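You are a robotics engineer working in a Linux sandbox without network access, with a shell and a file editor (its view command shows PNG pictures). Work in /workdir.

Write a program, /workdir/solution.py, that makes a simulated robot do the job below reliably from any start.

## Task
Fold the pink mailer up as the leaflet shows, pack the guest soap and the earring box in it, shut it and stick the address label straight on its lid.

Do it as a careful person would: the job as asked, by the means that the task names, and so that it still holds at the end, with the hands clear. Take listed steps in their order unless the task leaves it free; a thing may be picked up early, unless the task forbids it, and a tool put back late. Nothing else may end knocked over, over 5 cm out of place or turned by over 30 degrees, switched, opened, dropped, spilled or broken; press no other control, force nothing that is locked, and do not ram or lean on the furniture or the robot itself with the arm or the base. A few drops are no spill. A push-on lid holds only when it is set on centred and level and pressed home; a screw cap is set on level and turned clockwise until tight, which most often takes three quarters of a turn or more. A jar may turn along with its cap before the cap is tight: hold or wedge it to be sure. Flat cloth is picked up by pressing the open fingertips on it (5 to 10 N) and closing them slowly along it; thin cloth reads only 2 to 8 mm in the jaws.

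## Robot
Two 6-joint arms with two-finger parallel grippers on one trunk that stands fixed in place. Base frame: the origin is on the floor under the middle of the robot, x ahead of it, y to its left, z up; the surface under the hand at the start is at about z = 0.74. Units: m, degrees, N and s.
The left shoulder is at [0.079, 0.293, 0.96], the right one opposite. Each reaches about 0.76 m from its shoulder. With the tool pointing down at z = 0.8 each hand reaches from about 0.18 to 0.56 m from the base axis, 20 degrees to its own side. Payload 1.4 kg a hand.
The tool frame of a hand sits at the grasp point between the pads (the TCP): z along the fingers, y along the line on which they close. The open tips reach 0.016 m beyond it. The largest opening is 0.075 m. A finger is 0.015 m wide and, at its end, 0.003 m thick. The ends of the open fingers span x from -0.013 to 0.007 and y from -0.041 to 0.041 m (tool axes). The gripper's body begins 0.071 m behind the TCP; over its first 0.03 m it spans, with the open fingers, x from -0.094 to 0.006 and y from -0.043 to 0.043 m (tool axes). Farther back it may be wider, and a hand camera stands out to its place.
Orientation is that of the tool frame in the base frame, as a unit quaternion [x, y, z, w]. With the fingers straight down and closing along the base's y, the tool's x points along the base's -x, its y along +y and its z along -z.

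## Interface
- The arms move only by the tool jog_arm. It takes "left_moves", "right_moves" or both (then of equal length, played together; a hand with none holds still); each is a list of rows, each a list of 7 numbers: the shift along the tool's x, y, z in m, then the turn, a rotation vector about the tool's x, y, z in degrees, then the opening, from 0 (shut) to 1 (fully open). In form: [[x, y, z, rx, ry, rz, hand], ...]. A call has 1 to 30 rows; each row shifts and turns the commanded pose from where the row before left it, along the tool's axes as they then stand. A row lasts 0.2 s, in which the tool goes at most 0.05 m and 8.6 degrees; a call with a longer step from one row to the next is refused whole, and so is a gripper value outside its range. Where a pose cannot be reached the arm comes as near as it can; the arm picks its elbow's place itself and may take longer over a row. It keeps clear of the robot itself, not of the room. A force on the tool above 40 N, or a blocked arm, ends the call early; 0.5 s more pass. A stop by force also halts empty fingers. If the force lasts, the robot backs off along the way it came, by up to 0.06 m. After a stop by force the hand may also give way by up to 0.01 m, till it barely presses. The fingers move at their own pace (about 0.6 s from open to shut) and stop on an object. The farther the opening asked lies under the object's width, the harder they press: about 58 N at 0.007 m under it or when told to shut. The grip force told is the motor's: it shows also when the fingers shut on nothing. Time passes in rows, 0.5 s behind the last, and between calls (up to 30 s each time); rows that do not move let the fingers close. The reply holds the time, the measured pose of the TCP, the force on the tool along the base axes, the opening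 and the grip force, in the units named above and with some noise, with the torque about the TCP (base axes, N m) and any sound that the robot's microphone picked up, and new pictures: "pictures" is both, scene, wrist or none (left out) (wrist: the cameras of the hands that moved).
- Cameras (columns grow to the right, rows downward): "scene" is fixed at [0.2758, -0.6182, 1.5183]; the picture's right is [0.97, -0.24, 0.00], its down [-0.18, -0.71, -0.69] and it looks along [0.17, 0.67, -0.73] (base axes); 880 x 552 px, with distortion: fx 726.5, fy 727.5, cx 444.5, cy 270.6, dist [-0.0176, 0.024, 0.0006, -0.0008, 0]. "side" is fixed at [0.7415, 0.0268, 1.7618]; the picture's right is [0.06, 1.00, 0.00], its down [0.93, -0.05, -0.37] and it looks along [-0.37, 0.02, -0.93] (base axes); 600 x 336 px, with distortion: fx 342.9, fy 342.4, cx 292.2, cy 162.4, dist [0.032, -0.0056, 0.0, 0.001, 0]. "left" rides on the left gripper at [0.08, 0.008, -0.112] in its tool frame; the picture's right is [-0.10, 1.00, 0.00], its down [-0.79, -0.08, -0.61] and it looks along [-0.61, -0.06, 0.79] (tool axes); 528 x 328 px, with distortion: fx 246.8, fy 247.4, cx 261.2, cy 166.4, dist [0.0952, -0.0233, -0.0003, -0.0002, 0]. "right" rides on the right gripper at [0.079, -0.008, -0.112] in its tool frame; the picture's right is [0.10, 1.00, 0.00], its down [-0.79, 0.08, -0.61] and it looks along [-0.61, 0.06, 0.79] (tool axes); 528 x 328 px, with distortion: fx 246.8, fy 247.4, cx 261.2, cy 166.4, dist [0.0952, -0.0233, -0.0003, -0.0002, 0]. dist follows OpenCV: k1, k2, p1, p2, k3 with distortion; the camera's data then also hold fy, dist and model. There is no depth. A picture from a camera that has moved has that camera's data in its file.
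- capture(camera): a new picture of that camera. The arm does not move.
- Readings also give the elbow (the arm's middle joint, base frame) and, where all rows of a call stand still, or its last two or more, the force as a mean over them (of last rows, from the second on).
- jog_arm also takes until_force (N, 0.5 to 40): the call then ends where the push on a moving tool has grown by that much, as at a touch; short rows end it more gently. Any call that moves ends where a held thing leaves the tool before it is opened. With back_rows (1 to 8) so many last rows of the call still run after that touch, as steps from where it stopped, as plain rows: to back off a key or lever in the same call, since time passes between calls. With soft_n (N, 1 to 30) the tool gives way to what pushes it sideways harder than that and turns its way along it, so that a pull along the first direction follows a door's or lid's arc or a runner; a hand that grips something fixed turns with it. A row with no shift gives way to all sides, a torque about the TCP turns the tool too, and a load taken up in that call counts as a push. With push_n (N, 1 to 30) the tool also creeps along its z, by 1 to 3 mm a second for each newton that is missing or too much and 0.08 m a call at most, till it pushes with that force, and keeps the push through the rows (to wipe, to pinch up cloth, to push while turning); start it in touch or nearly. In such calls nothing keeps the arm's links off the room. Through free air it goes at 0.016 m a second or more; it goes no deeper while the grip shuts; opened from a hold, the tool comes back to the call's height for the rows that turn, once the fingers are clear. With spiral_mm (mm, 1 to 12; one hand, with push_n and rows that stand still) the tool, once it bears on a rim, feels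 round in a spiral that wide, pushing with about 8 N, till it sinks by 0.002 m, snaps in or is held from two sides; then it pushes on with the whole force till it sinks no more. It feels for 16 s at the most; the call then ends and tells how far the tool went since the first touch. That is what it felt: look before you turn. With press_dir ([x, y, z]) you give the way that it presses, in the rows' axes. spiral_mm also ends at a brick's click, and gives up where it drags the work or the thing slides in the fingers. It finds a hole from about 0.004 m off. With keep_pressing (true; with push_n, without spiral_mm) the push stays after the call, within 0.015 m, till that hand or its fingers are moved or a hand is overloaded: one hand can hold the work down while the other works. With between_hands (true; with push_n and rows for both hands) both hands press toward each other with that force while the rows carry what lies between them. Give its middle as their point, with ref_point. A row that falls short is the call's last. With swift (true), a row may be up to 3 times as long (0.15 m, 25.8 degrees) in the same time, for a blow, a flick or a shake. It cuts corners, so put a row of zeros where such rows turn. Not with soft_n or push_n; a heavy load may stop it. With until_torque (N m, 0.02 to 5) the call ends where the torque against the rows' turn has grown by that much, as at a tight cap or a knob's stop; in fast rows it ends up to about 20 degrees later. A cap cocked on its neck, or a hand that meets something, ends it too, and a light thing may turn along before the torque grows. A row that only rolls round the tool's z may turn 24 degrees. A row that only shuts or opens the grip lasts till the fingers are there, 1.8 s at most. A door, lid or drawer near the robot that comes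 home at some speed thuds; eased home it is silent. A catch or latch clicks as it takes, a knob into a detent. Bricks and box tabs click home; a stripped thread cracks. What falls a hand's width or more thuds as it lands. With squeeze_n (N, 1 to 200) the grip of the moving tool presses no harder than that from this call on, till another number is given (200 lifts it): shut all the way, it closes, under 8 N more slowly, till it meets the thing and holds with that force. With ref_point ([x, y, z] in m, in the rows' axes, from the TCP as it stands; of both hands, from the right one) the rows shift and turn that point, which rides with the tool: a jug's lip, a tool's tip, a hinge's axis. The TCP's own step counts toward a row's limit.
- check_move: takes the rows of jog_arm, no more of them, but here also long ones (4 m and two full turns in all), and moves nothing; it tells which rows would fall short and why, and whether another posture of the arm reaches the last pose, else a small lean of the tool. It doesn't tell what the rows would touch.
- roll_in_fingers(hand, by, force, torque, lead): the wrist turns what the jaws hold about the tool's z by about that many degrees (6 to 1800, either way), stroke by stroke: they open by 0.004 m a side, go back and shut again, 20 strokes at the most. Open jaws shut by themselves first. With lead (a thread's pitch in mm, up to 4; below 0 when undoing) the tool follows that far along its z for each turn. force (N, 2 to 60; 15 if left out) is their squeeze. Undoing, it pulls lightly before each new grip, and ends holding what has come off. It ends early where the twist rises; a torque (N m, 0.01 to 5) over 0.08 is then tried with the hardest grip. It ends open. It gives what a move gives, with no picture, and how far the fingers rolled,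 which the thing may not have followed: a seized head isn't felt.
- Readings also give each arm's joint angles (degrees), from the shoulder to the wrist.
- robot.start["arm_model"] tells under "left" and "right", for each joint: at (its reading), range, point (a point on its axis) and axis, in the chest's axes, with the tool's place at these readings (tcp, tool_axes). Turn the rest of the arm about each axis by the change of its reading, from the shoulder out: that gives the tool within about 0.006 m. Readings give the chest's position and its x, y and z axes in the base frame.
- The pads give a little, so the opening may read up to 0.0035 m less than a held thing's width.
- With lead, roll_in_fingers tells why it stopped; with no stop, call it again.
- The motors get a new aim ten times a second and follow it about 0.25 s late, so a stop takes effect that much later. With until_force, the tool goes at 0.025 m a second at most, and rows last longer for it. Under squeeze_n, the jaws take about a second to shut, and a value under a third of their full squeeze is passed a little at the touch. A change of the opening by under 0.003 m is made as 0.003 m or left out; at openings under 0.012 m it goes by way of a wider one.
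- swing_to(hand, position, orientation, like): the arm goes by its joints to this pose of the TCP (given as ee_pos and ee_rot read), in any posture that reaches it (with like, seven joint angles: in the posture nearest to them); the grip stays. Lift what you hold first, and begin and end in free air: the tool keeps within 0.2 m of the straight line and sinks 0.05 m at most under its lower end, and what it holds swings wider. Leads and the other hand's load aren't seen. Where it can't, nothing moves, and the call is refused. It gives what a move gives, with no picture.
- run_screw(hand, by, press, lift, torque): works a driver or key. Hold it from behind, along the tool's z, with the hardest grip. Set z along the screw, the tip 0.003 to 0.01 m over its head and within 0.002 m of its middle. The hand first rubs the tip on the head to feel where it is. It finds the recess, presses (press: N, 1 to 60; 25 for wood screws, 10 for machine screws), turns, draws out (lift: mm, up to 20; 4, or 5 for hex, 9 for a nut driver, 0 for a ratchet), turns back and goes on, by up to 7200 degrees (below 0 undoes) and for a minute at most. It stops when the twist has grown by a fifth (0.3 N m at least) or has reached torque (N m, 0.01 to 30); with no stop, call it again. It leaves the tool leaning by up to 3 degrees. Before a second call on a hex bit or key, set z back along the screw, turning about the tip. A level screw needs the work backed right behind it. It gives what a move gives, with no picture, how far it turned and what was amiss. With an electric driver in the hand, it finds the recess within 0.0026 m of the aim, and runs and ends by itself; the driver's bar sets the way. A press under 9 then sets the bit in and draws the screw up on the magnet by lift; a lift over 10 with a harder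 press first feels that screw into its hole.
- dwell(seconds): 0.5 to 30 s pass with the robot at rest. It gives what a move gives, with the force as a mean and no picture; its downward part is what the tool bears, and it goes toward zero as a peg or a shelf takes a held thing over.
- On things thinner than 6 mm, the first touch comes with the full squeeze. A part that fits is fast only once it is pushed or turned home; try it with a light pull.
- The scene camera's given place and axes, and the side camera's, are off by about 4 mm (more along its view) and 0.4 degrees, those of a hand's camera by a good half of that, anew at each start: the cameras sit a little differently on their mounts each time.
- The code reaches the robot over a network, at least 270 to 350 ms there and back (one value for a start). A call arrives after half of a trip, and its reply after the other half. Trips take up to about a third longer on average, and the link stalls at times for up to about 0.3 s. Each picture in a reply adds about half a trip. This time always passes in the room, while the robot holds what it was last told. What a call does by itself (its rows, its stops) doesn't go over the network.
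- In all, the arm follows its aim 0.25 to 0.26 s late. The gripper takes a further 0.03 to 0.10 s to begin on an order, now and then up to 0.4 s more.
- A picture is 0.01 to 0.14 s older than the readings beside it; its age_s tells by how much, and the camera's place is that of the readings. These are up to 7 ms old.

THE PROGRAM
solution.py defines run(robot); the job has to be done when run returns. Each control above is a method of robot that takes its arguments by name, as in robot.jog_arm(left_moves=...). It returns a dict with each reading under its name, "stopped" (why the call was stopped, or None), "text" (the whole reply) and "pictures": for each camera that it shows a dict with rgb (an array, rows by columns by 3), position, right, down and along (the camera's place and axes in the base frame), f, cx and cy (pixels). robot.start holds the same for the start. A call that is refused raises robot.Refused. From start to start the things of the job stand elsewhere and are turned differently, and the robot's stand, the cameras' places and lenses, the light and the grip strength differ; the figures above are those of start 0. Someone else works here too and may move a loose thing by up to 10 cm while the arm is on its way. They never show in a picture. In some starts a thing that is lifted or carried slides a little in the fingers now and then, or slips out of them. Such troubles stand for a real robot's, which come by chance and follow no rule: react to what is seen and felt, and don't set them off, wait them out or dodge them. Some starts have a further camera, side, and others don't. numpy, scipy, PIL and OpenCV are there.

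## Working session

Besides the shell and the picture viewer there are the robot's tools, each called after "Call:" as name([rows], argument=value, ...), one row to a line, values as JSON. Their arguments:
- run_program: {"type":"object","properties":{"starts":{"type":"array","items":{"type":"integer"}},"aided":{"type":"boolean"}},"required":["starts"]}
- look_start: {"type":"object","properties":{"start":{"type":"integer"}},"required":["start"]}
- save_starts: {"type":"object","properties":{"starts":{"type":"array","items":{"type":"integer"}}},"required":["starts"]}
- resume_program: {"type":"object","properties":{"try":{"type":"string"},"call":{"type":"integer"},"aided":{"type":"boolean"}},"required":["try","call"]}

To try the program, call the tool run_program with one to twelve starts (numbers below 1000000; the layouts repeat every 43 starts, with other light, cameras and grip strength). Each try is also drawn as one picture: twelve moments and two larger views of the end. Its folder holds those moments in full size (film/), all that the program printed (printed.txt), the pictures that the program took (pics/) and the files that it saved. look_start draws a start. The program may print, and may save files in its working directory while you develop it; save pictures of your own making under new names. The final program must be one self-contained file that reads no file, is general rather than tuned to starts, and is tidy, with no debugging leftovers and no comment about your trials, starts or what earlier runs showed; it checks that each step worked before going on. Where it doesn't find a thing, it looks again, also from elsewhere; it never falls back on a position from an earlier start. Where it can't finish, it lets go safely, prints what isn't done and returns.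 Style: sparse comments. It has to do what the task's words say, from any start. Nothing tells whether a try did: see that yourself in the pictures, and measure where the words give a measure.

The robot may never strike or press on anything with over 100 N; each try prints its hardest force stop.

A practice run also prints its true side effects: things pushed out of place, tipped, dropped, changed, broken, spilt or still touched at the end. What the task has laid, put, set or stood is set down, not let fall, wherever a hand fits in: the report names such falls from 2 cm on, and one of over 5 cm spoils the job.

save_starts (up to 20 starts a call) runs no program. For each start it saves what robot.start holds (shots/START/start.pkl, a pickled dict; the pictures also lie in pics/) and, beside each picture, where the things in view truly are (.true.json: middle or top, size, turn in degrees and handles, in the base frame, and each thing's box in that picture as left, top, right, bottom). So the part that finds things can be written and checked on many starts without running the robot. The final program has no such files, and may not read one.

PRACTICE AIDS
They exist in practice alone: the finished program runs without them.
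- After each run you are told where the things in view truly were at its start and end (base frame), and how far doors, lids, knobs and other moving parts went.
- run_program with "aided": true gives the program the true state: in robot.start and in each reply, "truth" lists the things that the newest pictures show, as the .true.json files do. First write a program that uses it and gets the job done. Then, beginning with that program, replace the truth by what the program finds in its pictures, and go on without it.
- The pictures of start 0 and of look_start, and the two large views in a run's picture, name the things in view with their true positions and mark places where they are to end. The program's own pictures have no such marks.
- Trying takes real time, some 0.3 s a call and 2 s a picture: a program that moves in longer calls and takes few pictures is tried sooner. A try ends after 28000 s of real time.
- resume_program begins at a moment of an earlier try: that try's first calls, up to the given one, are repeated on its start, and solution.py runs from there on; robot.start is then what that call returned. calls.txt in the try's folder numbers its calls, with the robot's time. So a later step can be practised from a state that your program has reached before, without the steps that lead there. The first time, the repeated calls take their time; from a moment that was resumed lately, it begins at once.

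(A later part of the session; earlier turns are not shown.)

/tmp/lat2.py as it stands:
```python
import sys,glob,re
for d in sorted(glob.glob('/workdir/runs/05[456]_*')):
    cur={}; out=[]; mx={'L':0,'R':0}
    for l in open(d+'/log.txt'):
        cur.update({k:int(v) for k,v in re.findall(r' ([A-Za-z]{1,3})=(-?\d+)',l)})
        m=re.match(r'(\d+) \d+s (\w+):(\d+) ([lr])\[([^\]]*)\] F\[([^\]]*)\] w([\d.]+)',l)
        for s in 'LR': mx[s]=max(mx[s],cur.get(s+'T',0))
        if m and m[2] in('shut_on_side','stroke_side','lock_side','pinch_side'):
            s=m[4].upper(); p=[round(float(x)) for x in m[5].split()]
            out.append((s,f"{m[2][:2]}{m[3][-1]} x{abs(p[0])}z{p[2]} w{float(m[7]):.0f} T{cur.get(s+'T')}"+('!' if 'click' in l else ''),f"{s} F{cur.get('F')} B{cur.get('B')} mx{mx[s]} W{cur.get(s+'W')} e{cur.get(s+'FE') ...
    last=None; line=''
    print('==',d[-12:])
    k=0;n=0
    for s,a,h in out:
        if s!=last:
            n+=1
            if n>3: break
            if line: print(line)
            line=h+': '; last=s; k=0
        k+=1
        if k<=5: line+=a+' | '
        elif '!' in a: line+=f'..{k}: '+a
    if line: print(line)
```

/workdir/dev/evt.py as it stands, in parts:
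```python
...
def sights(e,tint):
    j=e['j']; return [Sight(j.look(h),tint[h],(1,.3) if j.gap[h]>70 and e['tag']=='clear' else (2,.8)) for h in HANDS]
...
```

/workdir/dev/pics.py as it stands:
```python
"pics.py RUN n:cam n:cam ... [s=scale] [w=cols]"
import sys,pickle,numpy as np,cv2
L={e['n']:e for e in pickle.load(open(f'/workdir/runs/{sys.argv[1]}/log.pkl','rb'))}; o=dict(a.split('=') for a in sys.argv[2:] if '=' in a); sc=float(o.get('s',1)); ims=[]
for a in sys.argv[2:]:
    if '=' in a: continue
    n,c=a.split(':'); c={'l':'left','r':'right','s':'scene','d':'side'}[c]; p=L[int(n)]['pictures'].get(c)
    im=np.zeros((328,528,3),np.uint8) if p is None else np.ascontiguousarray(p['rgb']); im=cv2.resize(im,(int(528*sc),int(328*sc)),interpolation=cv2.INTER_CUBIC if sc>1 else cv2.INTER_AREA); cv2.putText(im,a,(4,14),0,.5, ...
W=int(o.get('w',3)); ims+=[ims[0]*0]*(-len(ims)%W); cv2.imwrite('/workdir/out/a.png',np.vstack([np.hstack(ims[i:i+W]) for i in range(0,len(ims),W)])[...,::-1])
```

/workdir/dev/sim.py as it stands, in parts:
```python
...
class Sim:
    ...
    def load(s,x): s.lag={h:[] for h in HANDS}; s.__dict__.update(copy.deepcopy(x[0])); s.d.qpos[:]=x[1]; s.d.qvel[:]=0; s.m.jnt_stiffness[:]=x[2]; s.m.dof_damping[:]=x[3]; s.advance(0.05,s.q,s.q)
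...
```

```bash
cd /workdir; sed -i "s#runs/05\[456\]_\*#runs/'+sys.argv[1]+'_*#; s/if n>3: break/if n>6: break/" /tmp/lat2.py; python3 /tmp/lat2.py 057 | cut -c1-230; python3 /tmp/lat2.py "05[56]" | cut -c1-200
```

```text
== 057_start170
L F88 B85 mx96 W90 e90/90: sh7 x89z27 w8 T68 | st3 x88z29 w9 T68 | st7 x88z24 w9 T82! | st7 x90z17 w9 T82 | st9 x90z18 w8 T82 | 
R F88 B86 mx98 W90 e90/90: sh7 x90z28 w8 T69 | st3 x89z30 w9 T70 | st7 x90z24 w9 T81! | st7 x90z17 w10 T82 | st9 x90z18 w8 T82 | 
== 057_start171
L F87 B88 mx99 W90 e90/90: sh7 x90z29 w8 T70 | st3 x90z31 w9 T70 | st7 x90z26 w9 T81! | st7 x90z18 w9 T81 | st9 x92z20 w8 T82 | 
R F88 B89 mx99 W90 e90/90: sh7 x85z26 w16 T77 | st3 x86z28 w16 T77 | st7 x87z22 w16 T76 | st7 x88z17 w16 T75 | st9 x89z18 w8 T70 | ..8: st7 x90z17 w9 T80!
== 057_start172
L F88 B86 mx99 W90 e90/90: sh7 x90z27 w8 T70 | st3 x89z29 w9 T71 | st7 x91z24 w9 T80! | st7 x90z16 w9 T81 | st9 x91z17 w8 T81 | 
R F88 B87 mx99 W90 e90/90: sh7 x90z27 w8 T70 | st3 x89z28 w9 T70 | st7 x92z23 w9 T81! | st7 x92z16 w10 T82 | st9 x92z17 w8 T82 | 
== 057_start176
L F88 B87 mx99 W90 e91/90: sh7 x89z28 w16 T78 | st3 x88z31 w16 T77 | st7 x91z26 w16 T76 | st7 x90z21 w17 T75 | st9 x93z22 w8 T69 | 
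R F87 B82 mx76 W90 e90/90: sh7 x89z23 w8 T68 | st3 x89z25 w9 T68 | st7 x90z21 w9 T68 | st7 x90z14 w9 T70 | st9 x89z15 w8 T70 | 
L F87 B81 mx99 W90 e90/90: sh7 x90z21 w8 T69 | st3 x90z23 w9 T69 | st7 x91z20 w9 T74 | st7 x92z12 w9 T76 | st9 x92z13 w8 T76 | 
R F87 B82 mx76 W90 e90/90: sh7 x89z34 w9 T67 | st3 x89z34 w9 T67 | st7 x89z29 w12 T72 | st7 x90z23 w12 T73 | st9 x88z26 w8 T64 | 
L F87 B82 mx99 W90 e90/90: sh7 x92z35 w9 T78 | st3 x92z36 w9 T77 | st7 x93z30 w12 T79 | st7 x94z24 w12 T79 | st9 x94z25 w9 T78! | 
R F87 B82 mx76 W90 e90/90: sh7 x88z23 w8 T66 | st3 x88z25 w9 T66 | st7 x88z20 w9 T67 | st7 x89z13 w9 T68 | st9 x86z14 w8 T69 | 
== 057_start177
L F88 B85 mx94 W90 e90/90: sh7 x89z27 w8 T68 | st3 x88z29 w9 T69 | st7 x88z25 w9 T81! | st7 x89z18 w9 T82 | st9 x88z20 w8 T82 | 
R F88 B86 mx99 W90 e90/90: sh7 x89z27 w8 T69 | st3 x89z28 w9 T70 | st7 x89z24 w9 T81! | st7 x90z17 w9 T82 | st9 x89z18 w8 T82 | 
== 057_start178
L F90 B84 mx92 W90 e90/90: sh7 x89z27 w8 T70 | st3 x88z29 w9 T70 | st7 x90z24 w9 T80! | st7 x91z16 w9 T81 | st9 x91z18 w8 T81 | 
R F90 B86 mx98 W90 e90/90: sh7 x88z29 w9 T70 | st3 x87z31 w9 T70 | st7 x88z26 w9 T82! | st7 x89z18 w10 T82 | st9 x88z19 w9 T83 | 
== 057_start179
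L F87 B83 mx90 W90 e90/90: sh7 x89z29 w8 T70 | st3 x88z31 w9 T70 | st7 x90z25 w9 T80! | st7 x90z19 w9 T80 | st9 x90z21 w8 T81 | 
R F88 B86 mx99 W90 e90/90: sh7 x86z27 w8 T69 | st3 x86z30 w9 T70 | st7 x87z24 w9 T81! | st7 x87z17 w9 T81 | st9 x87z19 w9 T81 | 
== 057_start182
L F88 B86 mx99 W89 e90/90: sh7 x87z31 w17 T86 | st3 x87z32 w17 T84 | st7 x89z29 w17 T82 | st7 x89z23 w18 T81 | st9 x92z25 w8 T76 | ..6: sh7 x90z24 w9 T80!
R F88 B86 mx99 W90 e92/90: sh7 x85z28 w16 T76 | st3 x85z30 w16 T75 | st7 x86z25 w16 T74 | st7 x86z18 w16 T73 | st9 x89z19 w9 T70 | ..9: st7 x90z13 w9 T81!
== 055_start101
L F93 B87 mx90 W90 e90/90: sh5 x88z26 w8 T69 | st4 x89z28 w9 T69 | st8 x89z23 w9 T81! | st8 x89z16 w9 T81 | st0 x87z17 w8 T81 | 
R F91 B90 mx99 W90 e90/90: sh5 x86z27 w8 T70 | st4 x86z30 w9 T70 | st8 x86z23 w9 T81! | st8 x86z17 w9 T81 | st0 x85z19 w8 T81 | 
== 055_start105
L F93 B87 mx85 W90 e90/90: sh5 x90z26 w8 T69 | st4 x90z28 w9 T69 | st8 x90z23 w9 T80! | st8 x91z17 w9 T80 | st0 x91z19 w8 T80 | 
R F91 B91 mx99 W90 e92/90: sh5 x84z28 w17 T80 | st4 x84z30 w17 T80 | st8 x86z26 w17 T79 | st8 x86z19 w18 T77 | st0 x88z20 w8 T71 | ..9: st8 x92z24 w12 T80!
== 055_start107
L F92 B87 mx88 W90 e90/90: sh5 x91z27 w8 T69 | st4 x90z28 w9 T69 | st8 x92z23 w9 T81! | st8 x92z16 w9 T81 | st0 x93z17 w8 T81 | 
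R F91 B90 mx99 W90 e93/90: sh5 x82z30 w16 T79 | st4 x83z32 w16 T79 | st8 x84z28 w16 T78 | st8 x85z21 w17 T77 | st0 x85z23 w8 T70 | ..8: st8 x89z32 w12 T80!
== 055_start112
== 055_start116
== 055_start119
L F93 B86 mx88 W90 e90/90: sh5 x87z26 w8 T69 | st4 x87z27 w9 T69 | st8 x88z23 w9 T80! | st8 x89z15 w9 T80 | st0 x88z16 w9 T80 | 
R F91 B90 mx99 W90 e90/90: sh5 x87z27 w9 T69 | st4 x87z29 w9 T69 | st8 x89z23 w9 T81! | st8 x90z17 w9 T81 | st0 x88z18 w9 T82 | 
== 055_start122
== /055_start87
L F91 B88 mx99 W90 e90/90: sh5 x87z25 w8 T70 | st4 x87z27 w9 T70 | st8 x87z22 w9 T72 | st8 x87z14 w9 T74 | st0 x85z16 w8 T75 | ..8: st8 x86z25 w11 T81!
== /055_start89
L F93 B87 mx82 W90 e90/90: sh5 x90z24 w8 T71 | st4 x90z25 w9 T71 | st8 x90z21 w9 T72 | st8 x90z14 w9 T80! | st0 x90z16 w9 T80 | 
R F91 B89 mx99 W90 e90/90: sh5 x87z26 w8 T69 | st4 x88z29 w9 T69 | st8 x87z24 w9 T78 | st8 x89z16 w9 T81! | st0 x89z18 w9 T81 | 
== /055_start93
== /055_start94
== /055_start96
L F93 B87 mx94 W90 e90/90: sh5 x89z27 w8 T69 | st4 x89z29 w9 T69 | st8 x89z23 w9 T70 | st8 x89z15 w9 T72 | st0 x88z17 w8 T73 | ..15: st0 x89z26 w8 T80!
R F91 B90 mx99 W90 e90/90: sh5 x87z27 w8 T68 | st4 x87z29 w9 T68 | st8 x88z23 w9 T81! | st8 x88z16 w9 T81 | st0 x86z17 w8 T81 | 
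== 056_start131
L F77 B88 mx66 W90 e90/90: sh4 x89z29 w8 T61 | st0 x88z31 w9 T61 | st4 x90z27 w9 T61 | st4 x90z21 w9 T61 | st6 x91z23 w8 T61 | 
R F79 B91 mx72 W90 e90/90: sh4 x89z26 w8 T66 | st0 x88z28 w9 T66 | st4 x91z24 w9 T66 | st4 x91z18 w9 T66 | st6 x91z19 w8 T66 | 
L F79 B91 mx66 W90 e90/90: sh4 x89z25 w8 T58 | st0 x90z26 w8 T58 | st4 x90z23 w9 T60 | st4 x90z17 w9 T62 | st6 x89z18 w8 T62 | 
== 056_start134
L F80 B88 mx78 W90 e90/90: sh4 x88z26 w8 T68 | st0 x89z28 w9 T68 | st4 x88z23 w9 T68 | st4 x88z16 w9 T69 | st6 x87z17 w8 T69 | 
R F81 B81 mx80 W90 e90/90: sh4 x88z26 w8 T68 | st0 x88z28 w9 T68 | st4 x88z25 w9 T71 | st4 x89z17 w9 T71 | st6 x88z18 w8 T72 | 
L F81 B81 mx78 W90 e90/90: sh4 x89z29 w8 T68 | st0 x88z30 w9 T68 | st4 x89z23 w9 T72 | st4 x88z17 w9 T72 | st6 x88z19 w8 T72 | 
== 056_start135
L F89 B89 mx99 W90 e90/90: sh4 x86z27 w17 T80 | st0 x85z29 w17 T78 | st4 x88z24 w17 T78 | st4 x88z18 w18 T77 | st6 x90z19 w8 T70 | 
R F88 B82 mx85 W90 e90/90: sh4 x92z26 w8 T69 | st0 x91z28 w9 T69 | st4 x92z22 w9 T79 | st4 x92z15 w9 T80! | st6 x93z17 w8 T80 | 
L F88 B82 mx99 W90 e90/90: sh4 x89z23 w8 T79 | st0 x90z25 w9 T79 | st4 x90z19 w9 T82! | st4 x91z13 w9 T82 | st6 x90z15 w8 T82 | 
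== 056_start138
L F93 B88 mx84 W90 e90/90: sh4 x89z25 w8 T69 | st0 x90z26 w9 T69 | st4 x89z21 w9 T70 | st4 x90z16 w9 T72 | st6 x89z17 w8 T73 | 
R F91 B82 mx86 W90 e90/90: sh4 x90z28 w8 T69 | st0 x89z30 w9 T69 | st4 x90z25 w9 T80! | st4 x92z17 w9 T80 | st6 x91z18 w9 T80 | 
L F91 B82 mx84 W90 e90/90: sh4 x90z21 w9 T77 | st0 x90z23 w9 T77 | st4 x90z18 w9 T80! | st4 x90z13 w9 T80 | st6 x90z15 w9 T80 | 
== 056_start141
L F91 B91 mx99 W90 e90/90: sh4 x86z30 w9 T69 | st0 x86z31 w9 T69 | st4 x88z26 w9 T69 | st4 x88z19 w9 T70 | st6 x88z20 w8 T70 | 
R F91 B82 mx81 W90 e90/90: sh4 x89z25 w8 T68 | st0 x88z27 w9 T68 | st4 x89z22 w9 T72 | st4 x89z15 w9 T73 | st6 x89z16 w8 T74 | 
L F91 B82 mx99 W90 e90/90: sh4 x88z26 w8 T74 | st0 x87z27 w9 T74 | st4 x88z23 w9 T76 | st4 x89z16 w9 T78 | st6 x88z17 w8 T79 | ..8: st4 x90z30 w12 T80!
== 056_start143
== 056_start146
L F83 B88 mx90 W90 e90/90: sh4 x88z25 w9 T69 | st0 x90z27 w9 T69 | st4 x89z22 w9 T69 | st4 x92z17 w9 T70 | st6 x91z23 w9 T70 | 
R F82 B82 mx83 W90 e90/90: sh4 x89z26 w8 T70 | st0 x88z28 w9 T70 | st4 x89z24 w9 T77 | st4 x91z17 w9 T78 | st6 x89z18 w8 T79 | ..8: st4 x92z31 w12 T80!
L F82 B82 mx90 W90 e90/90: sh4 x89z22 w8 T74 | st0 x89z23 w9 T74 | st4 x89z19 w9 T81! | st4 x89z13 w9 T81 | st6 x87z15 w8 T81 | 
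== 056_start151
L F77 B86 mx66 W90 e90/90: sh4 x88z27 w8 T60 | st0 x88z29 w9 T60 | st4 x89z23 w9 T60 | st4 x90z17 w9 T60 | st6 x89z18 w8 T60 | 
R F79 B91 mx74 W90 e90/90: sh4 x88z23 w8 T68 | st0 x88z25 w9 T67 | st4 x89z21 w9 T66 | st4 x90z14 w9 T66 | st6 x90z15 w8 T66 | 
L F79 B91 mx66 W90 e90/90: sh4 x90z26 w8 T58 | st0 x89z27 w9 T60 | st4 x90z22 w9 T61 | st4 x91z16 w9 T62 | st6 x90z18 w8 T62 | 
== 056_start156
L F77 B90 mx66 W90 e90/90: sh4 x89z29 w8 T60 | st0 x88z31 w9 T60 | st4 x89z25 w9 T60 | st4 x89z18 w9 T61 | st6 x88z20 w8 T60 | 
R F80 B91 mx75 W90 e90/90: sh4 x88z24 w8 T67 | st0 x88z26 w9 T67 | st4 x88z23 w9 T67 | st4 x88z14 w9 T67 | st6 x87z16 w8 T67 | 
L F80 B91 mx66 W90 e90/90: sh4 x90z26 w8 T58 | st0 x90z28 w9 T60 | st4 x90z23 w9 T61 | st4 x91z16 w9 T61 | st6 x89z18 w8 T61 | 
== 056_start158
L F77 B88 mx64 W90 e90/90: sh4 x90z26 w8 T62 | st0 x90z28 w9 T61 | st4 x90z22 w9 T61 | st4 x90z16 w9 T61 | st6 x90z17 w8 T61 | 
R F80 B91 mx76 W90 e90/90: sh4 x90z26 w8 T68 | st0 x90z28 w9 T68 | st4 x90z22 w9 T68 | st4 x91z13 w9 T67 | st6 x90z15 w8 T67 | 
L F80 B91 mx64 W90 e90/90: sh4 x89z28 w8 T59 | st0 x89z29 w9 T60 | st4 x88z22 w9 T61 | st4 x89z15 w9 T62 | st6 x88z17 w8 T62 | 
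== 056_start164
== 056_start169
L F88 B90 mx99 W90 e90/90: sh4 x86z27 w17 T79 | st0 x86z29 w17 T78 | st4 x87z25 w17 T77 | st4 x87z19 w17 T76 | st6 x89z21 w8 T69 | 
R F88 B82 mx85 W90 e90/90: sh4 x89z24 w8 T69 | st0 x90z27 w9 T69 | st4 x90z22 w9 T79 | st4 x91z16 w9 T80! | st6 x91z18 w8 T80 | 
L F88 B82 mx99 W90 e90/90: sh4 x89z22 w8 T78 | st0 x91z24 w9 T78 | st4 x90z20 w9 T82! | st4 x90z13 w9 T82 | st6 x90z15 w8 T83 | 
```

```bash
cd /workdir; cat > /tmp/la.py <<'E'
import sys,pickle,glob; sys.path.insert(0,'/workdir/dev')
from first import *
for d in sys.argv[1:]:
    L={e['n']:e for e in pickle.load(open(f'/workdir/runs/{d}/log.pkl','rb'))}; S=pickle.load(open(f'/workdir/runs/{d}/sights.pkl','rb')); print('==',d)
    for s in S:
        A=L[s['n']]['A']; a=s['angles']
        if A.get('lid',0)>20 and s['free']: print(s['n'],' '.join(f"{n[0].upper()}{a[n]:.0f}/{A[n]:.0f}" for n in('back','lid','tuck','front')),f"base{a['base']:.0f}",f"before L{s['before']['lid']:.0f}",end=' | ')
    print()
E
python3 /tmp/la.py 057_start171 057_start172 057_start182 057_start177; python3 dev/pics.py 057_start171 208:l 208:r 209:r w=3; grep -n "^20[789] " runs/057_start171/log.txt | cut -c1-60
```

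```text
== 057_start171
177 B90/91 L37/49 T68/68 F90/89 base0 before L72 | 202 B90/90 L69/66 T107/104 F90/89 base0 before L72 | 208 B90/90 L86/92 T89/104 F90/89 base0 before L89 | 214 B90/90 L86/92 T89/104 F90/89 base0 before L89 | 220 B90/90 L86/92 T89/104 F90/89 base0 before L89 | 226 B90/90 L87/92 T89/104 F90/89 base0 before L89 | 230 B90/90 L93/92 T89/104 F90/89 base0 before L89 | 249 B90/91 L86/92 T88/88 F90/89 base0 before L92 | 254 B90/91 L86/92 T88/88 F90/89 base0 before L86 | 
== 057_start172
189 B90/91 L37/50 T68/68 F90/89 base0 before L72 | 214 B90/90 L61/60 T104/105 F90/89 base0 before L72 | 222 B90/89 L60/60 T103/104 F90/89 base0 before L12 | 230 B90/89 L23/23 T71/68 F90/89 base0 before L12 | 249 B90/90 L68/67 T112/103 F90/89 base0 before L72 | 255 B90/90 L86/92 T90/103 F90/89 base0 before L89 | 261 B90/90 L86/92 T90/103 F90/89 base0 before L89 | 266 B90/90 L86/92 T90/103 F90/89 base0 before L89 | 
== 057_start182
192 B90/91 L25/44 T63/61 F90/89 base0 before L72 | 217 B90/91 L27/47 T62/60 F90/89 base0 before L72 | 240 B90/91 L36/50 T67/67 F90/90 base0 before L72 | 263 B90/91 L65/64 T113/106 F90/90 base0 before L72 | 269 B90/91 L92/92 T84/106 F90/90 base0 before L89 | 274 B90/91 L86/92 T84/106 F90/90 base0 before L90 | 
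== 057_start177
178 B90/91 L24/43 T65/62 F90/89 base0 before L72 | 204 B90/91 L29/29 T68/66 F90/89 base0 before L72 | 230 B90/90 L27/27 T62/60 F90/89 base0 before L72 | 255 B90/90 L62/61 T102/105 F90/89 base0 before L72 | 263 B90/89 L24/23 T74/69 F90/89 base0 before L12 | 
286:207 667s press_lid:822 l[-53.3 -35.5 119.2] F[ 1 -1 -3] 
287:208 670s retreat:284 l[-169.3  -90.   197.8] F[1 5 1] w0
289:209 672s press_lid:814 l[-49.3 -34.5  91.3] F[ 0 -1  2] 
```

```bash
cd /workdir; cat > /tmp/lid.py <<'E'
import sys,pickle
L=pickle.load(open(f'/workdir/runs/{sys.argv[1]}/log.pkl','rb')); a,b=map(int,sys.argv[2].split('-'))
for e in L:
    if a<=e['n']<=b:
        T={t['name']:t for t in e.get('truth') or []}
        print(e['n'],e['tag'],[(n.replace('pink mailer ',''),t.get('now'),t.get('tilt'),round(t['centre'][2]*1000-740)) for n,t in T.items() if n in('pink mailer lid','pink mailer tuck flap','address label','pink mailer back wall')],e.get('heard',''),len(T))
E
python3 /tmp/lid.py 057_start171 203-254 | cut -c1-200 | grep -v " 0$"; python3 - <<'E'
import pickle
L=pickle.load(open('/workdir/runs/057_start171/log.pkl','rb'))
for e in L[-1:]+L[206:207]:
    for t in e['truth']:
        if t['name'] in('pink mailer','pink mailer lid','pink mailer tuck flap','address label'): print(t)
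E
```

```text
203 press_lid:814 [('address label', None, 0, 75), ('tuck flap', 103.9, None, 76), ('lid', 66.1, None, 83)]  16
204 press_lid:818 [('address label', None, 0, 75), ('lid', 91.5, None, 60)]  16
205 press_lid:819 [('address label', None, 0, 75), ('lid', 91.5, None, 60)]  16
206 press_lid:820 [('address label', None, 0, 75), ('lid', 91.5, None, 60)]  16
207 press_lid:822 [('address label', None, 0, 75), ('lid', 91.5, None, 60)]  16
208 retreat:284 [('address label', None, 0, 75)]  16
209 press_lid:814 [('address label', None, 0, 75), ('lid', 91.5, None, 60)]  16
210 press_lid:818 [('address label', None, 0, 75), ('lid', 91.5, None, 60)]  16
211 press_lid:819 [('address label', None, 0, 75), ('lid', 91.5, None, 60)]  16
212 press_lid:820 [('address label', None, 0, 75), ('lid', 91.5, None, 60)]  16
213 press_lid:822 [('address label', None, 0, 75), ('lid', 91.5, None, 60)]  16
214 retreat:284 [('address label', None, 0, 75)]  16
215 press_lid:814 [('address label', None, 0, 75), ('lid', 91.5, None, 60)]  16
216 press_lid:818 [('address label', None, 0, 75), ('lid', 91.5, None, 60)]  16
217 press_lid:819 [('address label', None, 0, 75), ('lid', 91.5, None, 60)]  16
218 press_lid:820 [('address label', None, 0, 75), ('lid', 91.5, None, 60)]  16
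219 press_lid:822 [('address label', None, 0, 75), ('lid', 91.5, None, 60)]  16
220 retreat:284 [('address label', None, 0, 75)]  16
221 press_lid:814 [('address label', None, 0, 75), ('lid', 91.5, None, 60)]  16
222 press_lid:818 [('address label', None, 0, 75), ('lid', 91.5, None, 60)]  16
223 press_lid:819 [('address label', None, 0, 75), ('lid', 91.5, None, 60)]  16
224 press_lid:820 [('address label', None, 0, 75), ('lid', 91.5, None, 60)]  16
225 press_lid:822 [('address label', None, 0, 75), ('lid', 91.5, None, 60)]  16
226 retreat:284 [('address label', None, 0, 75)]  16
227 slide:1006 [('address label', None, 0, 75)]  16
228 watch:234 [('address label', None, 0, 75)]  16
229 slide:1022 [('address label', None, 0, 75)]  16
230 retreat:284 [('address label', None, 0, 75)]  16
231 take_label:1238 [('address label', None, 0, 75), ('lid', 91.5, None, 60), ('back wall', 91.1, None, 32), ('tuck flap', 88.1, None, 31)]  16
232 take_label:1246 [('address label', None, 0, 75), ('lid', 91.5, None, 60), ('tuck flap', 88.1, None, 31), ('back wall', 91.1, None, 32)]  16
233 take_label:1247 [('address label', None, 0, 75), ('lid', 91.5, None, 60), ('tuck flap', 88.1, None, 31), ('back wall', 91.0, None, 32)]  16
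234 take_label:1248 [('address label', None, 0, 75), ('lid', 91.5, None, 60), ('tuck flap', 88.1, None, 31), ('back wall', 91.0, None, 32)]  16
235 take_label:1250 [('address label', None, 0, 78), ('lid', 91.5, None, 60), ('tuck flap', 88.1, None, 31), ('back wall', 91.0, None, 32)]  16
236 take_label:1251 [('address label', None, 22, 91), ('lid', 91.5, None, 60), ('tuck flap', 88.1, None, 31), ('back wall', 91.0, None, 32)]  16
237 take_label:1252 [('address label', None, 24, 120), ('lid', 91.5, None, 60), ('tuck flap', 88.1, None, 31), ('back wall', 91.0, None, 32)]  16
238 lay_label:1257 [('address label', None, 30, 109), ('lid', 91.5, None, 60), ('tuck flap', 88.1, None, 31), ('back wall', 91.0, None, 32)]  16
239 watch:234 [('address label', None, 30, 108), ('lid', 91.5, None, 60), ('tuck flap', 88.1, None, 31), ('back wall', 91.0, None, 32)]  16
240 lay_label:1260 [('address label', None, 26, 79), ('lid', 91.5, None, 60), ('tuck flap', 88.1, None, 31), ('back wall', 91.0, None, 32)]  16
241 lay_label:1261 [('address label', None, 8, 70), ('lid', 91.5, None, 60), ('tuck flap', 88.1, None, 31), ('back wall', 91.0, None, 32)]  16
242 lay_label:1264 [('address label', None, 8, 70), ('lid', 91.4, None, 60), ('tuck flap', 88.1, None, 31), ('back wall', 91.0, None, 32)]  16
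243 lay_label:1265 [('address label', None, 18, 70), ('lid', 91.5, None, 60), ('tuck flap', 88.1, None, 31), ('back wall', 91.1, None, 32)]  16
244 lay_label:1266 [('address label', None, 9, 68), ('lid', 91.5, None, 60), ('tuck flap', 88.1, None, 31), ('back wall', 91.2, None, 32)]  16
245 lay_label:1267 [('address label', None, 0, 62), ('lid', 91.5, None, 60), ('tuck flap', 88.1, None, 31), ('back wall', 91.2, None, 32)]  16
246 lay_label:1268 [('address label', None, 3, 62), ('lid', 91.5, None, 60), ('tuck flap', 88.1, None, 31), ('back wall', 91.2, None, 32)]  16
247 lay_label:1269 [('address label', None, 3, 62), ('tuck flap', 88.1, None, 31), ('lid', 91.5, None, 60)]  16
248 lay_label:1270 [('address label', None, 3, 62), ('tuck flap', 88.1, None, 31), ('lid', 91.5, None, 60)]  16
249 retreat:284 [('address label', None, 3, 62)]  16
250 smooth_label:1273 [('address label', None, 3, 62), ('lid', 91.5, None, 60), ('tuck flap', 88.1, None, 31), ('back wall', 91.2, None, 32)]  16
251 smooth_label:1281 [('address label', None, 3, 62), ('lid', 91.5, None, 60), ('tuck flap', 88.1, None, 31), ('back wall', 91.2, None, 32)]  16
252 smooth_label:1281 [('address label', None, 3, 62), ('lid', 91.5, None, 60), ('tuck flap', 88.1, None, 31), ('back wall', 91.2, None, 32)]  16
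253 smooth_label:1281 [('address label', None, 3, 62), ('lid', 91.5, None, 60), ('tuck flap', 88.1, None, 31), ('back wall', 91.2, None, 32)]  16
254 retreat:284 [('address label', None, 3, 62)]  16
{'name': 'pink mailer', 'centre': [0.483, 0.003, 0.741], 'size': [0.186, 0.103, 0.003], 'yaw': -81.0, 'tilt': 0, 'foot_top_z': [0.74, 0.743]}
{'name': 'address label', 'centre': [0.478, -0.016, 0.802], 'size': [0.09, 0.066, 0.0], 'yaw': -82.0, 'tilt': 3, 'foot_top_z': [0.8, 0.803]}
{'name': 'pink mailer', 'centre': [0.41, 0.036, 0.741], 'size': [0.186, 0.103, 0.003], 'yaw': -96.0, 'tilt': 0, 'foot_top_z': [0.74, 0.743]}
{'name': 'address label', 'centre': [0.496, -0.241, 0.815], 'size': [0.09, 0.066, 0.0], 'yaw': -108.0, 'tilt': 0, 'foot_top_z': [0.815, 0.816]}
{'name': 'pink mailer lid', 'centre': [0.41, 0.036, 0.8], 'moves': 'turns', 'axis': [-0.1, -0.99, 0.0], 'pivot': [0.46, 0.031, 0.802], 'now': 91.5, 'shut_open': [90.0, 0.0]}
```

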